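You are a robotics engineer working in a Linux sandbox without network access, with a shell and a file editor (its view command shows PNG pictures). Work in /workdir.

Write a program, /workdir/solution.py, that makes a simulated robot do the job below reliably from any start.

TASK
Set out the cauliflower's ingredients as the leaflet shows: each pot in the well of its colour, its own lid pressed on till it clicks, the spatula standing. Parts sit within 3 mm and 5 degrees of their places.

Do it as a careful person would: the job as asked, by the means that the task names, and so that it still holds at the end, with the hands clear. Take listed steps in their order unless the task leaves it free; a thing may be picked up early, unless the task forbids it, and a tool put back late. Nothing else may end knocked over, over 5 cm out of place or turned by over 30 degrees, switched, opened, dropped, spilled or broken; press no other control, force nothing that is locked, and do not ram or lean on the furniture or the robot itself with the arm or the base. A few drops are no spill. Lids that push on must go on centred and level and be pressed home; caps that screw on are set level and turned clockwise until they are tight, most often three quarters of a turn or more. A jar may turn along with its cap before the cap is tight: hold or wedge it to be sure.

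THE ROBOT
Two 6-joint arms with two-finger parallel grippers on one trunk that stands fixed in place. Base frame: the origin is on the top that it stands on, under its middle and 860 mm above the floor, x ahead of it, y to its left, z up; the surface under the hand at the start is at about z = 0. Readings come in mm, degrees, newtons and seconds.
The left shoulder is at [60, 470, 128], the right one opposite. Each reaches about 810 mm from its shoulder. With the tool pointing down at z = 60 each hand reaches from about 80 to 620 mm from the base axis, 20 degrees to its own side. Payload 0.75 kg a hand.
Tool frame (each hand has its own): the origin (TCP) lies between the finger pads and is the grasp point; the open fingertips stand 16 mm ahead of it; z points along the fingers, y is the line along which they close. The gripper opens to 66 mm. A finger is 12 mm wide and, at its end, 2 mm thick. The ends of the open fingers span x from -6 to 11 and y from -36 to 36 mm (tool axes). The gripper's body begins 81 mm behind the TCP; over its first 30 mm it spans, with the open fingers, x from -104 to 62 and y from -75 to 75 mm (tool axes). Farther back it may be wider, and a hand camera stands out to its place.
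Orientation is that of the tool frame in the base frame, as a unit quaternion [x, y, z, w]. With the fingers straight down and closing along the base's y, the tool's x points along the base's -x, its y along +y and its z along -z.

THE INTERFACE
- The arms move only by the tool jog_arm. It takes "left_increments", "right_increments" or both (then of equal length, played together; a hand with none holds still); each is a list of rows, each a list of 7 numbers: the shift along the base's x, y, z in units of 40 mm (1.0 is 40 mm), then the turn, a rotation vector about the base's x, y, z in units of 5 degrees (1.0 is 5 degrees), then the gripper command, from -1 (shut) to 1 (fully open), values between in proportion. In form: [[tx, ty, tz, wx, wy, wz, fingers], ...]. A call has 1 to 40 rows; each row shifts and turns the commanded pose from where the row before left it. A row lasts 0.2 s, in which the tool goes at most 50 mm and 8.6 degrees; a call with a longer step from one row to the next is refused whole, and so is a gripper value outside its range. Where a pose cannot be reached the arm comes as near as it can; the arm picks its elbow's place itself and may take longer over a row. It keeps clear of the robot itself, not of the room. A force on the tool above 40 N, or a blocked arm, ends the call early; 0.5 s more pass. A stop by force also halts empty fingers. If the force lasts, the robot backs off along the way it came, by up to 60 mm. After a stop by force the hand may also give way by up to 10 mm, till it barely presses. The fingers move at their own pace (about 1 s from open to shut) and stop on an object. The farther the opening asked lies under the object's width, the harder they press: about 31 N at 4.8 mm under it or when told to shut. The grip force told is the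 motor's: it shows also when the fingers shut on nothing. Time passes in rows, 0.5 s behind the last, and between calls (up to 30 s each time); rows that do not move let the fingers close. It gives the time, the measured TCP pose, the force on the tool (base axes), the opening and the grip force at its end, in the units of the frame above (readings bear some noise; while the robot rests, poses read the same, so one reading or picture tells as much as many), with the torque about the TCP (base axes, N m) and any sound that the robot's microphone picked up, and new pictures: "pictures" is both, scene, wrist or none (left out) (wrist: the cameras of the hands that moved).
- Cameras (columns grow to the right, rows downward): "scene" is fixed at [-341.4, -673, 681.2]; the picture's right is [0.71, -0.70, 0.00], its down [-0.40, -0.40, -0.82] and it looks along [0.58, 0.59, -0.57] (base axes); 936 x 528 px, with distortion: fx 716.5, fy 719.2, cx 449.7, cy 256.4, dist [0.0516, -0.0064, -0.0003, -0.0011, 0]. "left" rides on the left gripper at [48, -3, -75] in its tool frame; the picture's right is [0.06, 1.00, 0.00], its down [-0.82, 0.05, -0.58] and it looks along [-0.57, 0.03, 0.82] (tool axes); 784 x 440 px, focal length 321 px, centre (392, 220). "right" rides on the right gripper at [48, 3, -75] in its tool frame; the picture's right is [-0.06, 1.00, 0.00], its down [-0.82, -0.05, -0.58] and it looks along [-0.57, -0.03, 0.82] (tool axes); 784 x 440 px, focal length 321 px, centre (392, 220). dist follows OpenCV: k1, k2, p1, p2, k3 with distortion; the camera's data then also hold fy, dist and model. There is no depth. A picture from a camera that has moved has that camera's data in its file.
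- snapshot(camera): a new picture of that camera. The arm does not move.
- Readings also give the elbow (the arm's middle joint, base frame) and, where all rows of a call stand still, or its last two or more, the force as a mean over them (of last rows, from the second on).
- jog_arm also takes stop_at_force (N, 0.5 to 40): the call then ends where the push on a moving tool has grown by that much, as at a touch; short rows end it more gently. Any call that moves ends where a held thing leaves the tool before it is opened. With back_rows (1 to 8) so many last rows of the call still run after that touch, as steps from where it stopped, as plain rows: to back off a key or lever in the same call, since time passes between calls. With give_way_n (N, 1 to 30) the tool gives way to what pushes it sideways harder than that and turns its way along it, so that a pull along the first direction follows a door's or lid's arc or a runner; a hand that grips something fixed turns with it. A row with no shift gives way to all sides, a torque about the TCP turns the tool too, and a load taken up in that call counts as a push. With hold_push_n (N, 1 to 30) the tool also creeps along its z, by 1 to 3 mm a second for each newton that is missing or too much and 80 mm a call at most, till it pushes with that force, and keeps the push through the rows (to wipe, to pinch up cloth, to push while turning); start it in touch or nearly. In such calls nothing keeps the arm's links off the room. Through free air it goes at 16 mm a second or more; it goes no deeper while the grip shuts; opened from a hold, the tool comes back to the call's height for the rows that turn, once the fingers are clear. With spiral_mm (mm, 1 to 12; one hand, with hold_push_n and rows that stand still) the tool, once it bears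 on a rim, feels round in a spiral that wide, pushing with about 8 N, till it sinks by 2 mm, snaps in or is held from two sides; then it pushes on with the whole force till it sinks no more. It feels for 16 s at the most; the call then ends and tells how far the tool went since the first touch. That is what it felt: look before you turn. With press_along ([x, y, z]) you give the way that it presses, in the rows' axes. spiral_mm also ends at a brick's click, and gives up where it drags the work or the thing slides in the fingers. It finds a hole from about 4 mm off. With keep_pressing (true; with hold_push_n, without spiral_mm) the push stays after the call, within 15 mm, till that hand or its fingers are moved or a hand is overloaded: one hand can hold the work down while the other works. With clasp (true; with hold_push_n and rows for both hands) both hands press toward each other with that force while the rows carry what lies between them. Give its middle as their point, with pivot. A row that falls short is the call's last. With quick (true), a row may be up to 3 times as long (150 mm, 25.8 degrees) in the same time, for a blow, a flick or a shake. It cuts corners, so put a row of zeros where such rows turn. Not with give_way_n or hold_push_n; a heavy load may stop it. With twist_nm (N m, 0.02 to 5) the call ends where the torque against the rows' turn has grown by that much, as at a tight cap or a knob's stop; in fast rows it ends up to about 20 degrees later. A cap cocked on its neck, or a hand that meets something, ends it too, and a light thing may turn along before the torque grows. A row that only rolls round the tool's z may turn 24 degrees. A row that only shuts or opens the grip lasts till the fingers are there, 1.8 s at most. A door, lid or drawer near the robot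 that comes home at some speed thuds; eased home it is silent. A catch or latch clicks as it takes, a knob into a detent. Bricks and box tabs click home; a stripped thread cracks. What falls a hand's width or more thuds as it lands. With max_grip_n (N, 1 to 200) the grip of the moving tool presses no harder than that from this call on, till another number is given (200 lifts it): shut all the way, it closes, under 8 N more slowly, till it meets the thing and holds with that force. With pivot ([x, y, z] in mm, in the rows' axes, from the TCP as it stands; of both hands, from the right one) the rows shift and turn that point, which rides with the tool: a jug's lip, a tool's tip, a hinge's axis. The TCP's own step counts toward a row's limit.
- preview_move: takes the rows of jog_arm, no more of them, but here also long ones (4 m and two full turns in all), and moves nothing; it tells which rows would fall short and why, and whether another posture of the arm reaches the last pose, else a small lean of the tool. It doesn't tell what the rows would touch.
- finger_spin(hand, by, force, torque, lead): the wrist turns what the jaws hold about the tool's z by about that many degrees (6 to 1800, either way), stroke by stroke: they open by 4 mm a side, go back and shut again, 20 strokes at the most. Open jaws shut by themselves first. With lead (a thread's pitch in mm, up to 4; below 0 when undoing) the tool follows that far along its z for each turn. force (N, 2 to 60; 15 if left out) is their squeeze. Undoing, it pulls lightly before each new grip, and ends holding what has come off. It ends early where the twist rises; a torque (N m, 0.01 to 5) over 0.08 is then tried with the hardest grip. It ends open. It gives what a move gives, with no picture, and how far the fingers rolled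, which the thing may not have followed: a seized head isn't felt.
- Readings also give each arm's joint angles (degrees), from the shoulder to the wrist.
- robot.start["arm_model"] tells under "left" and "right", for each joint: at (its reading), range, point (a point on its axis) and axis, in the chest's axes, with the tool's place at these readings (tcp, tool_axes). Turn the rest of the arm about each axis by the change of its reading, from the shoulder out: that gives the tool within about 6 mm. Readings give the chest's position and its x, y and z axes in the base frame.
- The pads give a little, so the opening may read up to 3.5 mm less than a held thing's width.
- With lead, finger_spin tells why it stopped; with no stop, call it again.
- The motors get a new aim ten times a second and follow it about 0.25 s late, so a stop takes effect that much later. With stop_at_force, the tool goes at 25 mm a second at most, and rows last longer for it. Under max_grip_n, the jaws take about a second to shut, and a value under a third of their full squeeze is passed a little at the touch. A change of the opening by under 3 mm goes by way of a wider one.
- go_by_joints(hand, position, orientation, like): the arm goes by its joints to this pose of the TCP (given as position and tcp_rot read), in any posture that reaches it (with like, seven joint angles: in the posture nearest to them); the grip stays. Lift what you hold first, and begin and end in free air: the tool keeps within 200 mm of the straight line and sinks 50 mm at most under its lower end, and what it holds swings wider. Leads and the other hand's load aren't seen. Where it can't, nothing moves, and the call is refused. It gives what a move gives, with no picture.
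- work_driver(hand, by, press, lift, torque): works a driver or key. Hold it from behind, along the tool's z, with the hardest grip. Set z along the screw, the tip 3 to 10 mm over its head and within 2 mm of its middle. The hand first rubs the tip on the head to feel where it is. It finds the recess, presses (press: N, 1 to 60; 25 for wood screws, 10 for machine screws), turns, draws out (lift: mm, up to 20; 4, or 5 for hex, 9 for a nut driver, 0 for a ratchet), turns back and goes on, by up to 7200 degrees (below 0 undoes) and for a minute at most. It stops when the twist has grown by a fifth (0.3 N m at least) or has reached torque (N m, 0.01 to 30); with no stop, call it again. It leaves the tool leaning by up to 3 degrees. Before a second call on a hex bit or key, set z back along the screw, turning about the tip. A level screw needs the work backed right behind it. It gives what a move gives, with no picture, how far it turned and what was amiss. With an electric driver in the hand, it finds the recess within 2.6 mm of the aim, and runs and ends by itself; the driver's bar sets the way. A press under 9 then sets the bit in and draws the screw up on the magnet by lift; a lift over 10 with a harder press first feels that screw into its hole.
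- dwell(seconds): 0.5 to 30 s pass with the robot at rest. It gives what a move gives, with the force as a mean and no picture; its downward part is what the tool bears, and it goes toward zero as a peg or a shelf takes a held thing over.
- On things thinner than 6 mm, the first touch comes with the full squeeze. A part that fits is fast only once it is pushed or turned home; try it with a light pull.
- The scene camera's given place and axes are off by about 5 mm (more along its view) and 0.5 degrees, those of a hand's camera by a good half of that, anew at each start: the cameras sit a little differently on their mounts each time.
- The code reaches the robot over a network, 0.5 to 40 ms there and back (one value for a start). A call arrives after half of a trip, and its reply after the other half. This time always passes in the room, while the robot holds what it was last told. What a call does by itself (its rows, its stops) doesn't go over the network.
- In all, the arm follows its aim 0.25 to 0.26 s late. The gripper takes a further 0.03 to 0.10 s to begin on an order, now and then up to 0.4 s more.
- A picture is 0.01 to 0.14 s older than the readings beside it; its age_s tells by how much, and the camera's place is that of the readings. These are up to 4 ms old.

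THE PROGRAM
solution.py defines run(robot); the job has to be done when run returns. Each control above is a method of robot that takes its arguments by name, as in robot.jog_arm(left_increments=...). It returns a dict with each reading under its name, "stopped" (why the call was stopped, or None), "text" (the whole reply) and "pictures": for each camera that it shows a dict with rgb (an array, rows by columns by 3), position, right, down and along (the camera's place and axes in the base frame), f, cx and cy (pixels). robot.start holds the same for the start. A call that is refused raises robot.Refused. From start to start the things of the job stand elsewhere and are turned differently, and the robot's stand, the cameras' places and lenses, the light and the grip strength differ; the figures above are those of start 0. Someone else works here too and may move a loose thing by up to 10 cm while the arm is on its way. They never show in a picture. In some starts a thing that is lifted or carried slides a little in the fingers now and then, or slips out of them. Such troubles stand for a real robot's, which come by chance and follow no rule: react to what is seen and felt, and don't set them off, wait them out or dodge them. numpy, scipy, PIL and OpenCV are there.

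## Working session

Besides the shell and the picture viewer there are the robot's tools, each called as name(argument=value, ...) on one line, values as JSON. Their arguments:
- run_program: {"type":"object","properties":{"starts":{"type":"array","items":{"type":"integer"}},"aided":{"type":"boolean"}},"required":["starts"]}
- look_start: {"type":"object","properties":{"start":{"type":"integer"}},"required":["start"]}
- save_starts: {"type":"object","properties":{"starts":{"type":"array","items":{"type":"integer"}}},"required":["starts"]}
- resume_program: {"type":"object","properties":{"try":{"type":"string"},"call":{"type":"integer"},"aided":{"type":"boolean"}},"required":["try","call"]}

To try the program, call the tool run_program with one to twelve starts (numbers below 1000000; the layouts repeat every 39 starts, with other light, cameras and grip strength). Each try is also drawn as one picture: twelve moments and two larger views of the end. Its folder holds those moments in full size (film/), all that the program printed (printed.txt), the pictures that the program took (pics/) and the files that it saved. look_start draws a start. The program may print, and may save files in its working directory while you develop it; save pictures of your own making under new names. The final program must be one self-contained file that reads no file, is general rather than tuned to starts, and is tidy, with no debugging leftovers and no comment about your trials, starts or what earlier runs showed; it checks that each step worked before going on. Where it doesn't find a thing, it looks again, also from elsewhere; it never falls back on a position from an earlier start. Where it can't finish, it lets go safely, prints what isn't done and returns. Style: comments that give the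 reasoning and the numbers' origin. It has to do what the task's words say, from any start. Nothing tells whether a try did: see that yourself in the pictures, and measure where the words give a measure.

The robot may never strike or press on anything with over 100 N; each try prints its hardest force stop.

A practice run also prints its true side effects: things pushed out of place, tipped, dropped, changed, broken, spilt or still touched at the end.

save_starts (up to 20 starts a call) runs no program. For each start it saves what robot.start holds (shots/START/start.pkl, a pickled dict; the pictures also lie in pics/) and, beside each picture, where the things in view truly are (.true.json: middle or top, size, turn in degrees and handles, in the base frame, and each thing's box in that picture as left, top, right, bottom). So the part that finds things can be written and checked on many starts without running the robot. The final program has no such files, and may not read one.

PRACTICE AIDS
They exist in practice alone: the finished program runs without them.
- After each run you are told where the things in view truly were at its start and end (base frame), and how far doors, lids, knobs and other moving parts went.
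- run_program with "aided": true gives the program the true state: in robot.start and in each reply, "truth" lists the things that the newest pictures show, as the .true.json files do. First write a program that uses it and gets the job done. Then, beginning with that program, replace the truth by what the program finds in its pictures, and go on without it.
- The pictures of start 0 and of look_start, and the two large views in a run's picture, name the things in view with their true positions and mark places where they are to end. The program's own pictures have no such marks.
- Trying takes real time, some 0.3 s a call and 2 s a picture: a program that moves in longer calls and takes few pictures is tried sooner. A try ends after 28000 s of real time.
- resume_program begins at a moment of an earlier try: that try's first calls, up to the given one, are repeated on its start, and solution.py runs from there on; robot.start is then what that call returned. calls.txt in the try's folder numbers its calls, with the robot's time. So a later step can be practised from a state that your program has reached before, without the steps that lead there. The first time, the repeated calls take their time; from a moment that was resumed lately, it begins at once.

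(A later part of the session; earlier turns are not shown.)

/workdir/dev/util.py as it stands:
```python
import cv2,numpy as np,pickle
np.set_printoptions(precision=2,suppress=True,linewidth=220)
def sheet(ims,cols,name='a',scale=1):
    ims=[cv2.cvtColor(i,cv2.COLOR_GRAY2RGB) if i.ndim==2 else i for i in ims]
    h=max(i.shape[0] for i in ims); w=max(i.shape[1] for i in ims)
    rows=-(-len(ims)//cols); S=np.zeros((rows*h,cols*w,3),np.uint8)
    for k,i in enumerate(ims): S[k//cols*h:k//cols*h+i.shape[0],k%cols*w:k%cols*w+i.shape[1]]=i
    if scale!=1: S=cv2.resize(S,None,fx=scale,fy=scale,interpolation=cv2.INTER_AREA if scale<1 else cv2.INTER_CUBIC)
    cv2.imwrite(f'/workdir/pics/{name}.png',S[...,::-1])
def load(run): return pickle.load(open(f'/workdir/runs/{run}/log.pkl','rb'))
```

run_program(starts=[0,3,5,12,14,21], aided=true)

```text
start 0: the program ran to its end; ended at 1201 s after 534 calls; force stops 0; side effects: none; picture: runs/023_start0/film.png
truly, at the start (base frame, mm): orange parmesan pot middle [326.0, 204.0, 32.0], turned 95.0 degrees; yellow butter pot middle [419.0, 200.0, 26.0], turned 125.0 degrees; teal oil pot middle [117.0, 351.0, 20.0], turned 101.0 degrees; purple garlic pot middle [378.0, 352.0, 32.0], turned 17.0 degrees; blue salt pot middle [248.0, 223.0, 32.0], turned 101.0 degrees; red pepper pot middle [189.0, 326.0, 32.0], turned -166.0 degrees; green herbs pot middle [105.0, 207.0, 17.0], turned 87.0 degrees; pink mini spatula middle [355.0, -370.0, 75.0], turned -90.0 degrees; orange parmesan lid middle [256.0, -210.0, 20.0], turned 162.0 degrees; yellow butter lid middle [114.0, -197.0, 8.0], turned -152.0 degrees; teal oil lid middle [206.0, -285.0, 20.0], turned 178.0 degrees; purple garlic lid middle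 [423.0, -147.0, 8.0], turned 124.0 degrees; blue salt lid middle [353.0, -297.0, 20.0], turned 73.0 degrees; red pepper lid middle [101.0, -311.0, 8.0], turned -86.0 degrees; green herbs lid middle [148.0, -88.0, 20.0], turned -177.0 degrees; small mixing bowl middle [375.0, -535.0, 39.0], turned -90.0 degrees
truly, at the end (base frame, mm): orange parmesan pot middle [318.0, 113.0, 52.0], turned 74.0 degrees; yellow butter pot middle [318.0, 33.0, 52.0], turned 66.0 degrees; teal oil pot middle [318.0, -44.0, 52.0], turned 109.0 degrees; purple garlic pot middle [319.0, -116.0, 52.0], turned -44.0 degrees; blue salt pot middle [231.0, 75.0, 52.0], turned 91.0 degrees; red pepper pot middle [230.0, -4.0, 52.0], turned 168.0 degrees; green herbs pot middle [230.0, -75.0, 52.0], turned -114.0 degrees; pink mini spatula middle [327.0, -382.0, 18.0], turned -8.0 degrees; orange parmesan lid middle [318.0, 113.0, 74.0], turned 141.0 degrees; yellow butter lid middle [318.0, 33.0, 74.0], turned -149.0 degrees; teal oil lid middle [318.0, -44.0, 74.0], turned -173.0 degrees; purple garlic lid middle [319.0, -116.0, 74.0], turned 75.0 degrees; blue salt lid middle [231.0, 75.0, 74.0], turned -162.0 degrees; red pepper lid middle [230.0, -4.0, 74.0], turned -81.0 degrees; green herbs lid middle [230.0, -75.0, 74.0], turned -83.0 degrees; steel pot middle [385.0, 635.0, 139.0], turned -90.0 degrees
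truly, parts that move: hot plate dial turns from 0 (shut) to -240 (open) degrees: -0 at the start, -0 to -0 on the way, -0 at the end
Trouble: test drop of teal pot
Trouble: test drop of purple lid
Trouble: test drop of yellow lid
Trouble: the yellow lid has slid too far in the fingers
Trouble: test drop of green lid
Trouble: the green lid is no longer where it was
Trouble: the green lid is no longer where it was
Trouble: test drop of pink spatula
Trouble: no way to take the pink spatula from where it is
Trouble: no way to take the pink spatula from where it is
Trouble: no way to take the pink spatula from where it is
Trouble: no way to take the pink spatula from where it is
Trouble: no way to take the pink spatula from where it is
Not done: pink spatula

start 3: the program ran to its end; ended at 1204 s after 521 calls; force stops 0; side effects: none; picture: runs/023_start3/film.png
truly, at the start (base frame, mm): orange parmesan pot middle [138.0, 247.0, 20.0], turned 125.0 degrees; yellow butter pot middle [313.0, 420.0, 32.0], turned -47.0 degrees; purple garlic pot middle [406.0, 406.0, 32.0], turned -108.0 degrees; blue salt pot middle [199.0, 394.0, 32.0], turned 79.0 degrees; red pepper pot middle [498.0, 194.0, 17.0], turned 91.0 degrees; green herbs pot middle [370.0, 272.0, 32.0], turned -18.0 degrees; pink mini spatula middle [405.0, -320.0, 75.0], turned -90.0 degrees; orange parmesan lid middle [164.0, -192.0, 11.0], turned 166.0 degrees; yellow butter lid middle [462.0, -312.0, 15.0], turned 118.0 degrees; teal oil lid middle [151.0, -293.0, 8.0], turned -8.0 degrees; purple garlic lid middle [289.0, -213.0, 20.0], turned -155.0 degrees; blue salt lid middle [433.0, -214.0, 20.0], turned 61.0 degrees; red pepper lid middle [448.0, -60.0, 20.0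], turned -147.0 degrees; green herbs lid middle [258.0, -316.0, 20.0], turned 119.0 degrees; walnut prep block middle [320.0, 50.0, 30.0], turned -90.0 degrees; ingredient board middle [320.0, 50.0, 17.0], turned -90.0 degrees
truly, at the end (base frame, mm): orange parmesan pot middle [368.0, 163.0, 52.0], turned 150.0 degrees; yellow butter pot middle [369.0, 83.0, 52.0], turned -128.0 degrees; teal oil pot middle [368.0, 7.0, 52.0], turned -116.0 degrees; purple garlic pot middle [368.0, -67.0, 52.0], turned -122.0 degrees; blue salt pot middle [280.0, 124.0, 52.0], turned 49.0 degrees; red pepper pot middle [280.0, 47.0, 52.0], turned 158.0 degrees; green herbs pot middle [280.0, -24.0, 52.0], turned -50.0 degrees; pink mini spatula middle [373.0, -317.0, 18.0], turned 11.0 degrees; orange parmesan lid middle [368.0, 163.0, 74.0], turned -78.0 degrees; yellow butter lid middle [369.0, 83.0, 74.0], turned -159.0 degrees; teal oil lid middle [368.0, 7.0, 74.0], turned 176.0 degrees; purple garlic lid middle [368.0, -67.0, 74.0], turned -146.0 degrees; blue salt lid middle [280.0, 124.0, 74.0], turned -75.0 degrees; red pepper lid middle [280.0, 47.0, 74.0], turned -97.0 degrees; green herbs lid middle [280.0, -24.0, 74.0], turned 139.0 degrees; teaspoon middle [275.0, -480.0, 7.0], turned -86.0 degrees
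truly, parts that move: hot plate dial turns from 0 (shut) to -240 (open) degrees: -0 at the start, -0 to -0 on the way, -0 at the end
Trouble: the purple pot is no longer where it was
Trouble: the left arm fell short: stopped in row 10 (left hand): the held thing left the tool; the commanded pose is now the measured one
Trouble: test drop of red pot
Trouble: test drop of teal lid
Trouble in letting go: the right arm fell short: out of reach
Trouble: test drop of red lid
Trouble: test drop of blue lid
Trouble: test drop of pink spatula
Trouble: no way to take the pink spatula from where it is
Trouble: no way to take the pink spatula from where it is
Trouble: no way to take the pink spatula from where it is
Trouble: no way to take the pink spatula from where it is
Trouble: no way to take the pink spatula from where it is
Not done: pink spatula

start 5: the program ran to its end; ended at 1293 s after 531 calls; force stops 0; side effects: none; picture: runs/023_start5/film.png
truly, at the start (base frame, mm): orange parmesan pot middle [211.0, 333.0, 32.0], turned -165.0 degrees; yellow butter pot middle [426.0, 235.0, 32.0], turned 103.0 degrees; teal oil pot middle [469.0, 320.0, 26.0], turned 142.0 degrees; purple garlic pot middle [280.0, 290.0, 32.0], turned 115.0 degrees; blue salt pot middle [139.0, 147.0, 20.0], turned -80.0 degrees; red pepper pot middle [332.0, 220.0, 32.0], turned 161.0 degrees; green herbs pot middle [156.0, 247.0, 20.0], turned -112.0 degrees; pink mini spatula middle [405.0, -420.0, 75.0], turned -90.0 degrees; orange parmesan lid middle [145.0, -314.0, 8.0], turned -78.0 degrees; yellow butter lid middle [365.0, -288.0, 20.0], turned 171.0 degrees; teal oil lid middle [345.0, -396.0, 20.0], turned -56.0 degrees; purple garlic lid middle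 [493.0, -427.0, 8.0], turned -27.0 degrees; blue salt lid middle [149.0, -197.0, 8.0], turned 2.0 degrees; red pepper lid middle [298.0, -315.0, 20.0], turned 69.0 degrees; green herbs lid middle [257.0, -416.0, 20.0], turned -26.0 degrees; walnut prep block middle [320.0, -50.0, 30.0], turned -90.0 degrees
truly, at the end (base frame, mm): orange parmesan pot middle [369.0, 62.0, 52.0], turned 177.0 degrees; yellow butter pot middle [369.0, -17.0, 52.0], turned 73.0 degrees; teal oil pot middle [368.0, -93.0, 52.0], turned 63.0 degrees; purple garlic pot middle [368.0, -167.0, 52.0], turned 63.0 degrees; blue salt pot middle [281.0, 26.0, 52.0], turned -59.0 degrees; red pepper pot middle [280.0, -54.0, 52.0], turned 141.0 degrees; green herbs pot middle [280.0, -124.0, 52.0], turned 179.0 degrees; pink mini spatula middle [302.0, -141.0, 54.0], turned 150.0 degrees; orange parmesan lid middle [369.0, 62.0, 74.0], turned -65.0 degrees; yellow butter lid middle [369.0, -17.0, 74.0], turned -159.0 degrees; teal oil lid middle [368.0, -93.0, 74.0], turned 64.0 degrees; purple garlic lid middle [368.0, -167.0, 74.0], turned 133.0 degrees; blue salt lid middle [281.0, 26.0, 74.0], turned -8.0 degrees; red pepper lid middle [280.0, -54.0, 74.0], turned 115.0 degrees; green herbs lid middle [280.0, -124.0, 74.0], turned 15.0 degrees; steel pot middle [435.0, 585.0, 139.0], turned -90.0 degrees
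truly, parts that move: hot plate dial turns from 0 (shut) to -240 (open) degrees: -0 at the start, -0 to -0 on the way, -0 at the end
Trouble: test drop of green pot
Trouble: test drop of purple lid
Trouble: the right arm fell short: stopped in row 10 (right hand): the held thing left the tool; the commanded pose is now the measured one
Trouble: test drop of red lid
Trouble: test drop of pink spatula
Trouble: the pink spatula does not go in
Trouble: no way to take the pink spatula from where it is
Trouble: no way to take the pink spatula from where it is
Trouble: no way to take the pink spatula from where it is
Trouble: no way to take the pink spatula from where it is
Trouble: no way to take the pink spatula from where it is
Not done: pink spatula

start 12: the program ran to its end; ended at 1302 s after 555 calls; force stops 0; side effects: none; picture: runs/023_start12/film.png
truly, at the start (base frame, mm): orange parmesan pot middle [383.0, 230.0, 32.0], turned -23.0 degrees; yellow butter pot middle [472.0, 282.0, 25.0], turned 76.0 degrees; teal oil pot middle [347.0, 305.0, 32.0], turned 2.0 degrees; purple garlic pot middle [418.0, 354.0, 32.0], turned -175.0 degrees; blue salt pot middle [413.0, 152.0, 32.0], turned -23.0 degrees; red pepper pot middle [204.0, 174.0, 32.0], turned 13.0 degrees; green herbs pot middle [473.0, -4.0, 20.0], turned 70.0 degrees; pink mini spatula middle [405.0, -420.0, 75.0], turned -90.0 degrees; orange parmesan lid middle [232.0, -422.0, 20.0], turned -41.0 degrees; yellow butter lid middle [370.0, -262.0, 20.0], turned -132.0 degrees; teal oil lid middle [461.0, -428.0, 15.0], turned 86.0 degrees; purple garlic lid middle [446.0, -328.0, 20.0], turned -135.0 degrees; blue salt lid middle [140.0, -345.0, 8.0], turned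 130.0 degrees; red pepper lid middle [152.0, -215.0, 8.0], turned -106.0 degrees; green herbs lid middle [462.0, -234.0, 13.0], turned -34.0 degrees; walnut prep block middle [320.0, -50.0, 30.0], turned -90.0 degrees
truly, at the end (base frame, mm): orange parmesan pot middle [368.0, 61.0, 52.0], turned -28.0 degrees; yellow butter pot middle [368.0, -18.0, 52.0], turned 24.0 degrees; teal oil pot middle [368.0, -95.0, 52.0], turned -48.0 degrees; purple garlic pot middle [368.0, -166.0, 52.0], turned -162.0 degrees; blue salt pot middle [281.0, 25.0, 52.0], turned -42.0 degrees; red pepper pot middle [280.0, -54.0, 52.0], turned 13.0 degrees; green herbs pot middle [498.0, -99.0, 17.0], turned -177.0 degrees; pink mini spatula middle [275.0, -182.0, 95.0], turned -90.0 degrees; orange parmesan lid middle [368.0, 61.0, 74.0], turned -33.0 degrees; yellow butter lid middle [368.0, -18.0, 74.0], turned 76.0 degrees; teal oil lid middle [368.0, -95.0, 74.0], turned 141.0 degrees; purple garlic lid middle [368.0, -166.0, 74.0], turned -85.0 degrees; blue salt lid middle [281.0, 25.0, 74.0], turned 130.0 degrees; red pepper lid middle [280.0, -54.0, 74.0], turned -116.0 degrees; green herbs lid middle [475.0, -229.0, 8.0], turned 16.0 degrees; steel pot middle [435.0, 585.0, 139.0], turned -90.0 degrees
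truly, parts that move: hot plate dial turns from 0 (shut) to -240 (open) degrees: -0 at the start, -0 to -0 on the way, -0 at the end; dial turns from 0 (shut) to 355 (open) degrees: 0 at the start, 0 to 0 on the way, 0 at the end
Trouble: the green pot is no longer where it was
Trouble: test drop of green pot
Trouble: no way to take the green pot from where it is
Trouble: no way to take the green pot from where it is
Trouble: test drop of purple lid
Trouble: no way to take the purple lid from where it is
Trouble: no way to take the purple lid from where it is
Trouble: test drop of yellow lid
Trouble: no way to take the yellow lid from where it is
Trouble: no way to take the yellow lid from where it is
Trouble: test drop of orange lid
Trouble: test drop of pink spatula
Trouble: no way to take the green pot from where it is
Trouble: no way to take the green pot from where it is
Trouble: no way to take the green pot from where it is
Not done: green pot, green lid

start 14: the program ran to its end; ended at 1903 s after 683 calls; force stops 0; side effects: none; picture: runs/023_start14/film.png
truly, at the start (base frame, mm): orange parmesan pot middle [233.0, 358.0, 32.0], turned -72.0 degrees; yellow butter pot middle [495.0, 256.0, 20.0], turned 110.0 degrees; teal oil pot middle [292.0, 239.0, 32.0], turned -150.0 degrees; purple garlic pot middle [421.0, 228.0, 32.0], turned 36.0 degrees; blue salt pot middle [426.0, 316.0, 32.0], turned -101.0 degrees; red pepper pot middle [144.0, 132.0, 17.0], turned 98.0 degrees; green herbs pot middle [151.0, 199.0, 20.0], turned -91.0 degrees; pink mini spatula middle [405.0, -420.0, 75.0], turned -90.0 degrees; orange parmesan lid middle [152.0, -338.0, 8.0], turned -141.0 degrees; yellow butter lid middle [238.0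, -261.0, 20.0], turned 131.0 degrees; teal oil lid middle [239.0, -445.0, 20.0], turned -21.0 degrees; purple garlic lid middle [460.0, -374.0, 14.0], turned 62.0 degrees; blue salt lid middle [480.0, -300.0, 8.0], turned 169.0 degrees; red pepper lid middle [321.0, -332.0, 20.0], turned -172.0 degrees; green herbs lid middle [479.0, -445.0, 8.0], turned 136.0 degrees; walnut prep block middle [320.0, -50.0, 30.0], turned -90.0 degrees
truly, at the end (base frame, mm): orange parmesan pot middle [368.0, 63.0, 52.0], turned -102.0 degrees; yellow butter pot middle [368.0, -18.0, 52.0], turned 80.0 degrees; teal oil pot middle [369.0, -95.0, 52.0], turned -166.0 degrees; purple garlic pot middle [368.0, -166.0, 52.0], turned -17.0 degrees; blue salt pot middle [279.0, 25.0, 52.0], turned -100.0 degrees; red pepper pot middle [280.0, -55.0, 52.0], turned 120.0 degrees; green herbs pot middle [280.0, -125.0, 52.0], turned -145.0 degrees; pink mini spatula middle [405.0, -420.0, 75.0], turned -90.0 degrees; orange parmesan lid middle [100.0, -214.0, 27.0], turned 180.0 degrees; yellow butter lid middle [368.0, -18.0, 74.0], turned -146.0 degrees; teal oil lid middle [369.0, -95.0, 74.0], turned 14.0 degrees; purple garlic lid middle [368.0, -166.0, 74.0], turned 101.0 degrees; blue salt lid middle [480.0, -300.0, 8.0], turned 169.0 degrees; red pepper lid middle [321.0, -332.0, 20.0], turned -172.0 degrees; green herbs lid middle [750.0, -385.0, 8.0], turned 37.0 degrees; steel pot middle [435.0, 585.0, 139.0], turned -90.0 degrees
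truly, parts that move: hot plate dial turns from 0 (shut) to -240 (open) degrees: -0 at the start, -0 to -0 on the way, -0 at the end; dial turns from 0 (shut) to 355 (open) degrees: 0 at the start, 0 to 0 on the way, 0 at the end
Trouble: the teal pot is no longer where it was
Trouble: test drop of green pot
Trouble: test drop of yellow lid
Trouble: the right arm fell short: out of reach
Trouble: test drop of orange lid
Trouble: the orange lid is no longer where it was
Trouble: the orange lid is no longer where it was
Trouble: the orange lid is no longer where it was
Trouble: test drop of green lid
Trouble: the green lid cannot be made out
Trouble: the green lid cannot be made out
.py", line 687, in send
    self.read(self.call("jog_arm", **options))
              ~~~~~~~~~^^^^^^^^^^^^^^^^^^^^^^
  File "solution.py", line 563, in call
    reply = getattr(self.robot, control)(**arguments)
  File "solution.py", line 2192, in f
    if _STATE["t"] > 1900: raise RuntimeError("dev time cap")
                           ^^^^^^^^^^^^^^^^^^^^^^^^^^^^^^^^^^
RuntimeError: dev time cap

start 21: the program ran to its end; ended at 1317 s after 551 calls; force stops 0; side effects: none; picture: runs/023_start21/film.png
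truly, at the start (base frame, mm): orange parmesan pot middle [142.0, 225.0, 20.0], turned -56.0 degrees; yellow butter pot middle [237.0, 416.0, 32.0], turned 176.0 degrees; teal oil pot middle [473.0, 369.0, 20.0], turned -45.0 degrees; purple garlic pot middle [399.0, 379.0, 32.0], turned -25.0 degrees; blue salt pot middle [258.0, 338.0, 32.0], turned -11.0 degrees; red pepper pot middle [399.0, 438.0, 32.0], turned -59.0 degrees; green herbs pot middle [489.0, 112.0, 17.0], turned -86.0 degrees; pink mini spatula middle [405.0, -320.0, 75.0], turned -90.0 degrees; orange parmesan lid middle [245.0, -234.0, 20.0], turned 101.0 degrees; yellow butter lid middle [486.0, -244.0, 8.0], turned 172.0 degrees; teal oil lid middle [225.0, -321.0, 20.0], turned 149.0 degrees; purple garlic lid middle [449.0, -54.0, 20.0], turned 134.0 degrees; blue salt lid middle [496.0, -328.0, 8.0], turned -63.0 degrees; red pepper lid middle [334.0, -327.0, 20.0], turned 174.0 degrees; green herbs lid middle [476.0, -183.0, 8.0], turned -13.0 degrees; walnut prep block middle [320.0, 50.0, 30.0], turned -90.0 degrees
truly, at the end (base frame, mm): orange parmesan pot middle [369.0, 162.0, 52.0], turned -31.0 degrees; yellow butter pot middle [369.0, 81.0, 52.0], turned 125.0 degrees; teal oil pot middle [368.0, 6.0, 52.0], turned -95.0 degrees; purple garlic pot middle [368.0, -67.0, 52.0], turned -85.0 degrees; blue salt pot middle [281.0, 124.0, 52.0], turned -41.0 degrees; red pepper pot middle [280.0, 46.0, 52.0], turned -117.0 degrees; green herbs pot middle [279.0, -25.0, 52.0], turned -127.0 degrees; pink mini spatula middle [325.0, -59.0, 54.0], turned 174.0 degrees; orange parmesan lid middle [369.0, 162.0, 74.0], turned 121.0 degrees; yellow butter lid middle [369.0, 81.0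, 74.0], turned -78.0 degrees; teal oil lid middle [368.0, 6.0, 74.0], turned 107.0 degrees; purple garlic lid middle [368.0, -67.0, 74.0], turned 163.0 degrees; blue salt lid middle [281.0, 124.0, 74.0], turned 122.0 degrees; red pepper lid middle [280.0, 46.0, 74.0], turned -93.0 degrees; green herbs lid middle [279.0, -25.0, 74.0], turned 66.0 degrees; small mixing bowl middle [425.0, -485.0, 39.0], turned -90.0 degrees
truly, parts that move: hot plate dial turns from 0 (shut) to -240 (open) degrees: -0 at the start, -0 to -0 on the way, -0 at the end; dial turns from 0 (shut) to 355 (open) degrees: 0 at the start, 0 to 0 on the way, 0 at the end
Trouble: the yellow pot is no longer where it was
Trouble: test drop of green pot
Trouble: test drop of teal lid
Trouble: test drop of yellow lid
Trouble: the right arm fell short: stopped in row 7 (right hand): the held thing left the tool; the commanded pose is now the measured one
Trouble: test drop of pink spatula
Trouble: the pink spatula does not go in
Trouble in letting go: the right arm fell short: out of reach
Trouble in letting go: the right arm fell short: out of reach
Trouble in letting go: the right arm fell short: out of reach
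Trouble: no way to take the pink spatula from where it is
Trouble: no way to take the pink spatula from where it is
Trouble: no way to take the pink spatula from where it is
Trouble: no way to take the pink spatula from where it is
Trouble: no way to take the pink spatula from where it is
Not done: pink spatula
```

```bash
cd /workdir; for s in 0 3 5 21; do echo "== $s"; grep -v route runs/023_start$s/notes.txt | awk '/DROPPED pink/{p=1} p' | grep -v "settle" | head -$([ $s = 0 -o $s = 3 ] && echo 7 || echo 36) | cut -c1-175; done
```

```text
== 0
[466 1009s] DROPPED pink spatula 7 [ 82.21 -352.66 247.95]
[466 1009s] TROUBLE test drop of pink spatula
[470 1017s] search pink spatula 0.50 [ 57.52 -383.36 12.28] [-0.15 -0.99 0.08]
[471 1020s] search pink spatula 0.69 [ 55.81 -383.26 17.54] [-0.11 -0.99 -0.03]
[472 1025s] locate pink spatula 0.71 3 [ 55.64 -382.91 18.62] [-0.12 -0.99 -0.03] 0.58
[473 1030s] locate pink spatula 0.68 4 [ 56.43 -382.78 16.79] [-0.13 -0.99 0.02] 0.47
[473 1030s] TROUBLE no way to take the pink spatula from where it is
== 3
[452 1006s] DROPPED pink spatula 9 [ 73.36 -316.87 247.96]
[452 1006s] TROUBLE test drop of pink spatula
[456 1013s] search pink spatula 0.45 [ 54.38 -367.05 12.3 ] [ 0.17 -0.98 0.08]
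[457 1017s] search pink spatula 0.62 [ 51.71 -367.77 18.63] [ 0.22 -0.98 -0.03]
[458 1022s] locate pink spatula 0.62 3 [ 51.46 -367.3 19.97] [ 0.22 -0.98 -0.02] 0.56
[459 1027s] locate pink spatula 0.48 4 [ 53.2 -366.9 13.32] [ 0.19 -0.98 0.08] 0.44
[460 1034s] locate pink spatula 0.61 4 [ 52.92 -366.66 18.06] [ 0.19 -0.98 0. ] 0.32
== 5
[411 992s] DROPPED pink spatula 10 [ 68.21 -289.68 249.38]
[411 992s] TROUBLE test drop of pink spatula
[415 999s] search pink spatula 0.41 [ 72.81 -318.13 14.64] [ 0.46 -0.89 0.05]
[416 1002s] search pink spatula 0 None
[417 1008s] search pink spatula 0 None
[418 1016s] search pink spatula 0.63 [ 64.03 -318.91 31.33] [ 0.35 -0.88 0.31]
[419 1021s] locate pink spatula 0.69 3 [ 63.69 -318.3 33.8 ] [ 0.35 -0.89 0.3 ] 0.36
[420 1025s] locate pink spatula 0.69 4 [ 63.79 -318.2 33.76] [ 0.35 -0.89 0.3 ] 0.49
[420 1025s] plan pink spatula right 52.00 [ 64.12 -319.03 42.92] [-0.13 0.33 -0.94] [ -45.17 -140.48 98.07] [ 0.02 0.79 -0.62] True
[421 1033s] hover pink spatula 0.60 [ 1.13 0.24 -2.29] [ 0.36 -0.89 0.27]
[423 1036s] at grasp [-0.86 0.56 -0.27] [ 0.07 -0.16 -0.02]
[424 1038s] gripped 10.80 33.10 [ 1.57 -0.69 0.93]
[426 1051s] hold 0.80 [-51.38 0.08 -31.89] moved [ 1.01 0.32 -0.87] 2.19 10.80
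[429 1056s] lower 9 2N [ 1.62 2.62 14.29] [-0.25 -0.89] [-0.8 -3.1 12.6]
[431 1058s] hold 0.83 [-51.33 -0.02 -32. ] moved [ 0.05 -0.1 -0.11] 0.79 10.80
[435 1065s] lower 9 2N [ 1.56 2.99 14.52] [-0.01 -1.17] [-1.1 -1.5 11.6]
[437 1067s] hold 0.81 [-51.63 0.13 -31.92] moved [-0.3 0.15 0.08] 0.60 10.80
[440 1072s] lower 9 2N [ 0.81 2.64 14.67] [ 0.06 -1.12] [-1.1 -3.1 11.5]
[442 1074s] hold 0.82 [-51.72 0.31 -31.77] moved [-0.09 0.19 0.16] 0.61 10.80
[445 1079s] lower 9 2N [ 1.51 3.22 14.4 ] [-0.06 -0.94] [-0.8 -1.5 11.6]
[447 1082s] hold 0.84 [-51.89 0.55 -31.55] moved [-0.16 0.23 0.21] 0.23 10.80
[449 1085s] lower 9 2N [ 1.96 3. 14.41] [-0.06 -1.19] [-1.4 0.7 12.7]
[451 1088s] hold 0.81 [-51.68 1.11 -31.56] moved [ 0.21 0.56 -0.01] 0.73 10.80
[454 1092s] lower 9 2N [ 3.14 3.18 13.98] [-0.17 -1.02] [0.7 1. 9.7]
[456 1095s] TROUBLE the pink spatula does not go in
[461 1102s] hold 0.76 [-51.75 1.55 -31.72] moved [-0.06 0.45 -0.16] 0.50 10.80
[465 1108s] lower 0 2N [0.84 7.32 9.81] [-0.07 -2.11] [-3. 0.7 20.6]
[469 1117s] locate pink spatula 0.73 1 [-18.58 -91.64 54.52] [ 0.5 0.86 -0.02] 0.04
[470 1121s] locate pink spatula 0.77 2 [-18.7 -91.83 54.35] [ 0.5 0.87 -0.01] 0.29
[470 1121s] TROUBLE no way to take the pink spatula from where it is
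[475 1130s] locate pink spatula 0.79 3 [-18.66 -91.71 54.15] [ 0.5 0.86 -0.01] 0.32
[476 1134s] locate pink spatula 0.80 4 [-18.74 -91.98 54.55] [ 0.5 0.87 -0.01] 0.30
[476 1134s] TROUBLE no way to take the pink spatula from where it is
[481 1145s] check purple lid 1 0.80 1.01 1.20 [-0.03 -0.97 0.43] [0.7 0.98]
[482 1147s] check teal lid 1 0.79 0.82 1.20 [-0.58 0.07 1.18] [0.63 1.03]
[483 1149s] check yellow lid 1 0.79 0.72 0.81 [-0.04 0.33 0.95] [0.39 0.71]
== 21
[428 1028s] DROPPED pink spatula 13 [ 42.32 -247.08 250.25]
[428 1028s] TROUBLE test drop of pink spatula
[432 1034s] search pink spatula 0.54 [ 44.22 -295.71 16.23] [ 0. -1. 0.03]
[433 1037s] locate pink spatula 0.75 2 [ 41.78 -295.19 24.08] [-0.01 -1. 0.06] 0.46
[434 1042s] locate pink spatula 0.66 3 [ 42.15 -295.16 22.15] [-0.01 -1. 0.07] 0.35
[434 1042s] plan pink spatula right -34.00 [ 42.13 -296.21 32.7 ] [ 0.01 0.79 -0.61] [ -44.94 -121.55 96.23] [-0. -0.56 -0.83] True
[435 1048s] hover pink spatula 0.67 [0.02 0.08 2.31] [-0.01 -1. 0.08]
[437 1051s] at grasp [-0.74 -0.92 -0.1 ] [0.27 0.14 0.09]
[438 1052s] gripped 10.90 33.10 [0.03 0.84 1.14]
[439 1060s] hold 0.71 [ 41.7 0.08 -45.7 ] moved [ 0.24 -0.03 -1.34] 2.22 10.90
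[443 1067s] lower 9 2N [ 1.59 0.98 17.28] [-0.69 -0.64] [ 1.7 3.9 17. ]
[445 1069s] hold 0.81 [ 40.85 0.17 -44.36] moved [-0.85 0.08 1.33] 1.14 10.90
[448 1074s] lower 9 2N [ 0.76 -1.23 15.12] [-0.31 0.02] [ 0.5 4.3 16.5]
[450 1077s] hold 0.82 [ 41.46 -0.21 -43.96] moved [ 0.61 -0.38 0.4 ] 0.39 10.90
[452 1080s] lower 9 2N [ 0.68 -2.46 14.97] [-0.24 0.17] [ 0.8 3.6 13.4]
[454 1082s] hold 0.78 [ 42.15 -0.2 -43.64] moved [0.68 0.01 0.32] 0.99 10.90
[457 1087s] lower 9 2N [-0.45 -1.3 15.29] [-0.16 0.01] [-0.5 4.1 16.1]
[459 1090s] hold 0.70 [ 42.32 -0.42 -43.55] moved [ 0.17 -0.22 0.09] 0.61 10.90
[461 1093s] lower 9 2N [-0.66 -1.33 15.31] [-0.2 -0.31] [ 0.1 3.9 15.8]
[463 1096s] hold 0.69 [ 43.1 -0.42 -43.15] moved [0.78 0. 0.39] 0.94 10.90
[467 1102s] lower 9 2N [ 0.38 -0.47 15.39] [-0.45 -0.08] [ 2.5 4.8 15.8]
[469 1104s] TROUBLE the pink spatula does not go in
[474 1111s] hold 0.61 [ 44.29 -0.08 -44.45] moved [ 1.19 0.34 -1.3 ] 1.58 10.90
[478 1118s] lower 0 2N [-1.18 -2.14 1.58] [0.03 0.84] [-1.8 3.7 22.2]
[481 1121s] >> ['right hand out of reach, approached as far as the arm can: row 4 (row 4: joint 5 at its end (1 is at the shoulder); short by 9.0 m']
[481 1121s] TROUBLE2 the right arm fell short: out of reach
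[484 1124s] >> ['right hand out of reach, approached as far as the arm can: row 1 (row 1: joint 5 at its end (1 is at the shoulder); short by 7.0 m']
[484 1124s] TROUBLE2 the right arm fell short: out of reach
[487 1127s] >> ['right hand out of reach, approached as far as the arm can: row 1 (row 1: joint 5 at its end (1 is at the shoulder); short by 11.0 ']
[487 1127s] TROUBLE2 the right arm fell short: out of reach
[488 1130s] locate pink spatula 0.74 1 [ 5.22 -109.25 52.18] [0.09 1. 0.02] 0.07
[489 1135s] locate pink spatula 0.76 2 [ 4.66 -109.42 54.02] [ 0.1 1. -0. ] 0.30
[489 1135s] TROUBLE no way to take the pink spatula from where it is
[494 1145s] locate pink spatula 0.80 3 [ 4.67 -109.41 54.04] [ 0.1 1. -0. ] 0.31
[495 1149s] locate pink spatula 0.77 4 [ 4.67 -109.44 54.05] [ 0.1 1. -0. ] 0.28
[495 1149s] TROUBLE no way to take the pink spatula from where it is
```

```bash
cd /workdir && grep -v route runs/023_start5/notes.txt | sed -n '/^\[426 /,/^\[441 /p' | cut -c1-150; grep -v route runs/023_start21/notes.txt | sed -n '/^\[439 /,/^\[453 /p' | cut -c1-150; python3 dev/vw.py 023_start5 426,431 2 1; cp pics/a.png pics/b.png; python3 dev/vw.py 023_start21 439,445 2 1; python3 -c "
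import cv2,numpy as np
cv2.imwrite('pics/a.png',np.vstack([cv2.imread('pics/b.png'),cv2.imread('pics/a.png')]))"
```

```text
[426 1051s] hold 0.80 [-51.38 0.08 -31.89] moved [ 1.01 0.32 -0.87] 2.19 10.80
[427 1053s] settle [-0.81 0.43 -0.49]
[428 1054s] settle [ 0.07 -0.14 0.75]
[429 1056s] lower 9 2N [ 1.62 2.62 14.29] [-0.25 -0.89] [-0.8 -3.1 12.6]
[431 1058s] hold 0.83 [-51.33 -0.02 -32. ] moved [ 0.05 -0.1 -0.11] 0.79 10.80
[432 1060s] settle [-0.63 1.05 -0.38]
[433 1062s] settle [ 0.05 -1.12 -0.56]
[434 1063s] settle [-0.71 -0.21 0.45]
[435 1065s] lower 9 2N [ 1.56 2.99 14.52] [-0.01 -1.17] [-1.1 -1.5 11.6]
[437 1067s] hold 0.81 [-51.63 0.13 -31.92] moved [-0.3 0.15 0.08] 0.60 10.80
[438 1069s] settle [0.44 1.73 0.58]
[439 1070s] settle [0.5 0.13 0.86]
[440 1072s] lower 9 2N [ 0.81 2.64 14.67] [ 0.06 -1.12] [-1.1 -3.1 11.5]
[442 1074s] hold 0.82 [-51.72 0.31 -31.77] moved [-0.09 0.19 0.16] 0.61 10.80
[443 1076s] settle [-0.48 2.65 -1. ]
[444 1078s] settle [-0.49 0.71 0.32]
[445 1079s] lower 9 2N [ 1.51 3.22 14.4 ] [-0.06 -0.94] [-0.8 -1.5 11.6]
[447 1082s] hold 0.84 [-51.89 0.55 -31.55] moved [-0.16 0.23 0.21] 0.23 10.80
[448 1083s] settle [ 0.48 0.44 -0.38]
[449 1085s] lower 9 2N [ 1.96 3. 14.41] [-0.06 -1.19] [-1.4 0.7 12.7]
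[451 1088s] hold 0.81 [-51.68 1.11 -31.56] moved [ 0.21 0.56 -0.01] 0.73 10.80
[452 1089s] settle [-1.23 -0.53 -0.32]
[453 1091s] settle [ 0.52 0.19 -0.88]
[454 1092s] lower 9 2N [ 3.14 3.18 13.98] [-0.17 -1.02] [0.7 1. 9.7]
[456 1095s] TROUBLE the pink spatula does not go in
[461 1102s] hold 0.76 [-51.75 1.55 -31.72] moved [-0.06 0.45 -0.16] 0.50 10.80
[462 1104s] settle [3.13 0.88 8.67]
[463 1105s] settle [2.53 1.97 8.7 ]
[464 1107s] settle [2.99 2.18 8.37]
[465 1108s] lower 0 2N [0.84 7.32 9.81] [-0.07 -2.11] [-3. 0.7 20.6]
[469 1117s] locate pink spatula 0.73 1 [-18.58 -91.64 54.52] [ 0.5 0.86 -0.02] 0.04
[470 1121s] locate pink spatula 0.77 2 [-18.7 -91.83 54.35] [ 0.5 0.87 -0.01] 0.29
[470 1121s] TROUBLE no way to take the pink spatula from where it is
[475 1130s] locate pink spatula 0.79 3 [-18.66 -91.71 54.15] [ 0.5 0.86 -0.01] 0.32
[476 1134s] locate pink spatula 0.80 4 [-18.74 -91.98 54.55] [ 0.5 0.87 -0.01] 0.30
[476 1134s] TROUBLE no way to take the pink spatula from where it is
[481 1145s] check purple lid 1 0.80 1.01 1.20 [-0.03 -0.97 0.43] [0.7 0.98]
[482 1147s] check teal lid 1 0.79 0.82 1.20 [-0.58 0.07 1.18] [0.63 1.03]
[483 1149s] check yellow lid 1 0.79 0.72 0.81 [-0.04 0.33 0.95] [0.39 0.71]
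[485 1157s] check orange lid 1 0.71 0.42 0.87 [0.32 0.33 0.42] [0.47 0.73]
[487 1164s] check green lid 1 0.80 0.52 1.30 [-0.12 0.35 0.67] [-0.06 1.3 ]
[488 1166s] check red lid 1 0.77 0.97 1.59 [-0.76 -0.44 1.05] [0.92 1.3 ]
[490 1174s] check blue lid 1 0.70 0.90 0.41 [ 0.3 0.22 -1.22] [-0.38 -0.15]
[492 1182s] locate pink spatula 0.80 4 [-18.75 -91.95 54.43] [ 0.5 0.86 -0.01] 0.33
[493 1186s] locate pink spatula 0.76 4 [-16.22 -89.74 57.19] [ 0.45 0.88 -0.15] 0.29
[493 1186s] TROUBLE no way to take the pink spatula from where it is
[498 1195s] locate pink spatula 0.80 4 [-18.8 -91.91 54.33] [ 0.5 0.86 -0. ] 0.33
[499 1200s] locate pink spatula 0.77 4 [-17.99 -92.45 56.87] [ 0.48 0.87 -0.05] 0.30
[499 1200s] TROUBLE no way to take the pink spatula from where it is
[504 1209s] check purple lid 1 0.79 1.13 1.36 [-0.22 -1.1 0.87] [0.81 1.09]
[505 1211s] check teal lid 1 0.79 0.97 1.48 [-0.69 -0.01 1.43] [0.78 1.26]
[506 1213s] check yellow lid 1 0.79 0.76 0.99 [-0.06 0.23 1.13] [0.41 0.89]
[508 1221s] check orange lid 1 0.72 0.47 0.69 [0.38 0.31 0.31] [0.15 0.67]
[510 1228s] check green lid 1 0.81 0.56 1.20 [-0.14 0.35 0.73] [-0.05 1.2 ]
[511 1230s] check red lid 1 0.79 1.13 1.78 [-0.85 -0.61 1.33] [0.81 1.58]
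[513 1238s] check blue lid 1 0.71 1.09 0.87 [ 0.42 -0.05 -1.77] [-0.79 0.38]
[515 1246s] locate pink spatula 0.80 4 [-18.77 -91.91 54.41] [ 0.5 0.86 -0.01] 0.33
[516 1251s] locate pink spatula 0.76 4 [-16.59 -90.17 56.95] [ 0.46 0.88 -0.13] 0.29
[516 1251s] TROUBLE no way to take the pink spatula from where it is
[521 1260s] check purple lid 1 0.80 1.05 1.31 [-0.11 -1.02 0.58] [0.76 1.07]
[522 1262s] check teal lid 1 0.81 0.83 1.11 [-0.58 0.08 1.22] [0.58 0.95]
[523 1264s] check yellow lid 1 0.79 0.80 0.89 [-0.06 0.28 1.13] [0.38 0.81]
[525 1272s] check orange lid 1 0.70 0.39 0.94 [0.33 0.29 0.31] [0.32 0.89]
[527 1279s] check green lid 1 0.80 0.58 1.24 [-0.19 0.27 0.83] [0.21 1.22]
[528 1281s] check red lid 1 0.80 0.96 1.25 [-0.8 -0.5 1.22] [0.26 1.22]
[530 1289s] check blue lid 1 0.70 1.02 0.94 [ 0.31 0.05 -1.63] [-0.85 0.4 ]
[531 1293s] end real 1917 cpu 101
[439 1060s] hold 0.71 [ 41.7 0.08 -45.7 ] moved [ 0.24 -0.03 -1.34] 2.22 10.90
[440 1062s] settle [ 0.37 1.46 -0.01]
[441 1064s] settle [ 1.12 0.39 -0.19]
[442 1065s] settle [ 2.18 -1.06 0.01]
[443 1067s] lower 9 2N [ 1.59 0.98 17.28] [-0.69 -0.64] [ 1.7 3.9 17. ]
[445 1069s] hold 0.81 [ 40.85 0.17 -44.36] moved [-0.85 0.08 1.33] 1.14 10.90
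[446 1071s] settle [-1.77 0.29 0.48]
[447 1073s] settle [ 0.42 -0.58 0.22]
[448 1074s] lower 9 2N [ 0.76 -1.23 15.12] [-0.31 0.02] [ 0.5 4.3 16.5]
[450 1077s] hold 0.82 [ 41.46 -0.21 -43.96] moved [ 0.61 -0.38 0.4 ] 0.39 10.90
[451 1078s] settle [-0.08 -0.76 -0.01]
[452 1080s] lower 9 2N [ 0.68 -2.46 14.97] [-0.24 0.17] [ 0.8 3.6 13.4]
[454 1082s] hold 0.78 [ 42.15 -0.2 -43.64] moved [0.68 0.01 0.32] 0.99 10.90
[455 1084s] settle [-1.05 0.83 0.65]
[456 1086s] settle [-0.01 0.57 0.66]
[457 1087s] lower 9 2N [-0.45 -1.3 15.29] [-0.16 0.01] [-0.5 4.1 16.1]
[459 1090s] hold 0.70 [ 42.32 -0.42 -43.55] moved [ 0.17 -0.22 0.09] 0.61 10.90
[460 1092s] settle [-0.43 0.38 0.4 ]
[461 1093s] lower 9 2N [-0.66 -1.33 15.31] [-0.2 -0.31] [ 0.1 3.9 15.8]
[463 1096s] hold 0.69 [ 43.1 -0.42 -43.15] moved [0.78 0. 0.39] 0.94 10.90
[464 1097s] settle [-2.02 -0.31 -0.34]
[465 1099s] settle [ 0.4 -0.49 -2.11]
[466 1101s] settle [ 0.53 -1.04 -0.16]
[467 1102s] lower 9 2N [ 0.38 -0.47 15.39] [-0.45 -0.08] [ 2.5 4.8 15.8]
[469 1104s] TROUBLE the pink spatula does not go in
[474 1111s] hold 0.61 [ 44.29 -0.08 -44.45] moved [ 1.19 0.34 -1.3 ] 1.58 10.90
[475 1113s] settle [ 0.32 1.67 12.01]
[476 1114s] settle [-0.54 1.57 11.99]
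[477 1116s] settle [-1.4 0.88 11.76]
[478 1118s] lower 0 2N [-1.18 -2.14 1.58] [0.03 0.84] [-1.8 3.7 22.2]
[481 1121s] >> ['right hand out of reach, approached as far as the arm can: row 4 (row 4: joint 5 at its end (1 is at the shoulder); short by 9.0 m']
[481 1121s] TROUBLE2 the right arm fell short: out of reach
[484 1124s] >> ['right hand out of reach, approached as far as the arm can: row 1 (row 1: joint 5 at its end (1 is at the shoulder); short by 7.0 m']
[484 1124s] TROUBLE2 the right arm fell short: out of reach
[487 1127s] >> ['right hand out of reach, approached as far as the arm can: row 1 (row 1: joint 5 at its end (1 is at the shoulder); short by 11.0 ']
[487 1127s] TROUBLE2 the right arm fell short: out of reach
[488 1130s] locate pink spatula 0.74 1 [ 5.22 -109.25 52.18] [0.09 1. 0.02] 0.07
[489 1135s] locate pink spatula 0.76 2 [ 4.66 -109.42 54.02] [ 0.1 1. -0. ] 0.30
[489 1135s] TROUBLE no way to take the pink spatula from where it is
[494 1145s] locate pink spatula 0.80 3 [ 4.67 -109.41 54.04] [ 0.1 1. -0. ] 0.31
[495 1149s] locate pink spatula 0.77 4 [ 4.67 -109.44 54.05] [ 0.1 1. -0. ] 0.28
[495 1149s] TROUBLE no way to take the pink spatula from where it is
[500 1161s] check purple lid 1 0.80 0.72 1.60 [ 0.02 -0.57 0.53] [0.08 1.6 ]
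[501 1163s] check teal lid 1 0.79 0.66 1.18 [-0.52 -0.21 0.9 ] [0.35 1.13]
[503 1171s] check yellow lid 1 0.78 1.00 0.20 [ 0.97 -0.54 -0.06] [0.19 0.04]
[504 1173s] check orange lid 1 0.73 0.83 0.30 [0.79 0.18 0.31] [ 0.29 -0.09]
[506 1180s] check green lid 1 0.81 1.38 1.67 [-1.32 0.14 0.03] [0.53 1.58]
[508 1188s] check red lid 1 0.73 1.42 1.01 [ 0.28 -0.58 -2.61] [ 0.32 -0.96]
[509 1190s] check blue lid 1 0.73 1.31 0.35 [ 0.83 -1.29 -1.68] [-0.02 0.35]
[510 1193s] locate pink spatula 0.77 4 [ 4.67 -109.29 53.95] [ 0.1 1. -0.01] 0.48
[511 1198s] locate pink spatula 0.77 4 [ 4.68 -109.36 53.81] [ 0.1 1. -0. ] 0.42
[511 1198s] TROUBLE no way to take the pink spatula from where it is
[516 1209s] locate pink spatula 0.73 4 [ 4.74 -109.44 53.64] [ 0.1 0.99 -0.01] 0.48
[517 1213s] locate pink spatula 0.82 4 [ 4.61 -109.46 54.14] [ 0.11 0.99 -0.01] 0.41
[517 1213s] TROUBLE no way to take the pink spatula from where it is
[523 1229s] check purple lid 1 0.80 0.74 1.71 [ 0.04 -0.58 0.45] [0.04 1.71]
[524 1231s] check teal lid 1 0.79 0.79 1.40 [-0.59 -0.32 1.09] [0.43 1.33]
[526 1239s] check yellow lid 1 0.76 0.94 0.37 [ 0.93 -0.57 -0.16] [ 0.37 -0.05]
[527 1241s] check orange lid 1 0.71 0.87 0.35 [0.87 0.05 0.3 ] [ 0.35 -0.03]
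[529 1248s] check green lid 1 0.78 1.34 1.36 [-1.27 0.21 -0.11] [0.5 1.27]
[531 1256s] check red lid 1 0.75 2.12 0.89 [ 0.49 -1.11 -3.87] [-0.36 0.81]
[532 1258s] check blue lid 1 0.74 1.57 0.62 [ 0.98 -1.48 -2.08] [-0.48 0.4 ]
[533 1261s] locate pink spatula 0.82 4 [ 4.54 -109.43 54.36] [ 0.11 0.99 -0.02] 0.47
[534 1265s] locate pink spatula 0.82 4 [ 4.58 -109.42 54.25] [ 0.11 0.99 -0.01] 0.40
[534 1265s] TROUBLE no way to take the pink spatula from where it is
[540 1280s] check purple lid 1 0.80 0.65 1.29 [ 0.09 -0.54 0.4 ] [0.35 1.24]
[541 1282s] check teal lid 1 0.79 0.90 1.55 [-0.64 -0.38 1.26] [0.55 1.45]
[543 1290s] check yellow lid 1 0.77 0.88 0.60 [ 0.87 -0.33 0.26] [ 0.6 -0.08]
[544 1292s] check orange lid 1 0.74 0.87 0.59 [0.71 0.31 0.62] [ 0.52 -0.29]
[546 1299s] check green lid 1 0.79 1.34 1.28 [-1.28 0.17 -0.12] [0.4 1.21]
[548 1307s] check red lid 1 0.72 2.42 0.84 [ 0.58 -1.35 -4.47] [-0.62 0.57]
[549 1310s] check red lid 1 0.79 1.14 0.86 [ 0.6 0.52 -1.91] [-0.49 0.71]
[550 1314s] check blue lid 1 0.73 1.68 1.02 [ 0.98 -1.57 -2.32] [-0.98 0.27]
[551 1317s] end real 1791 cpu 83
```

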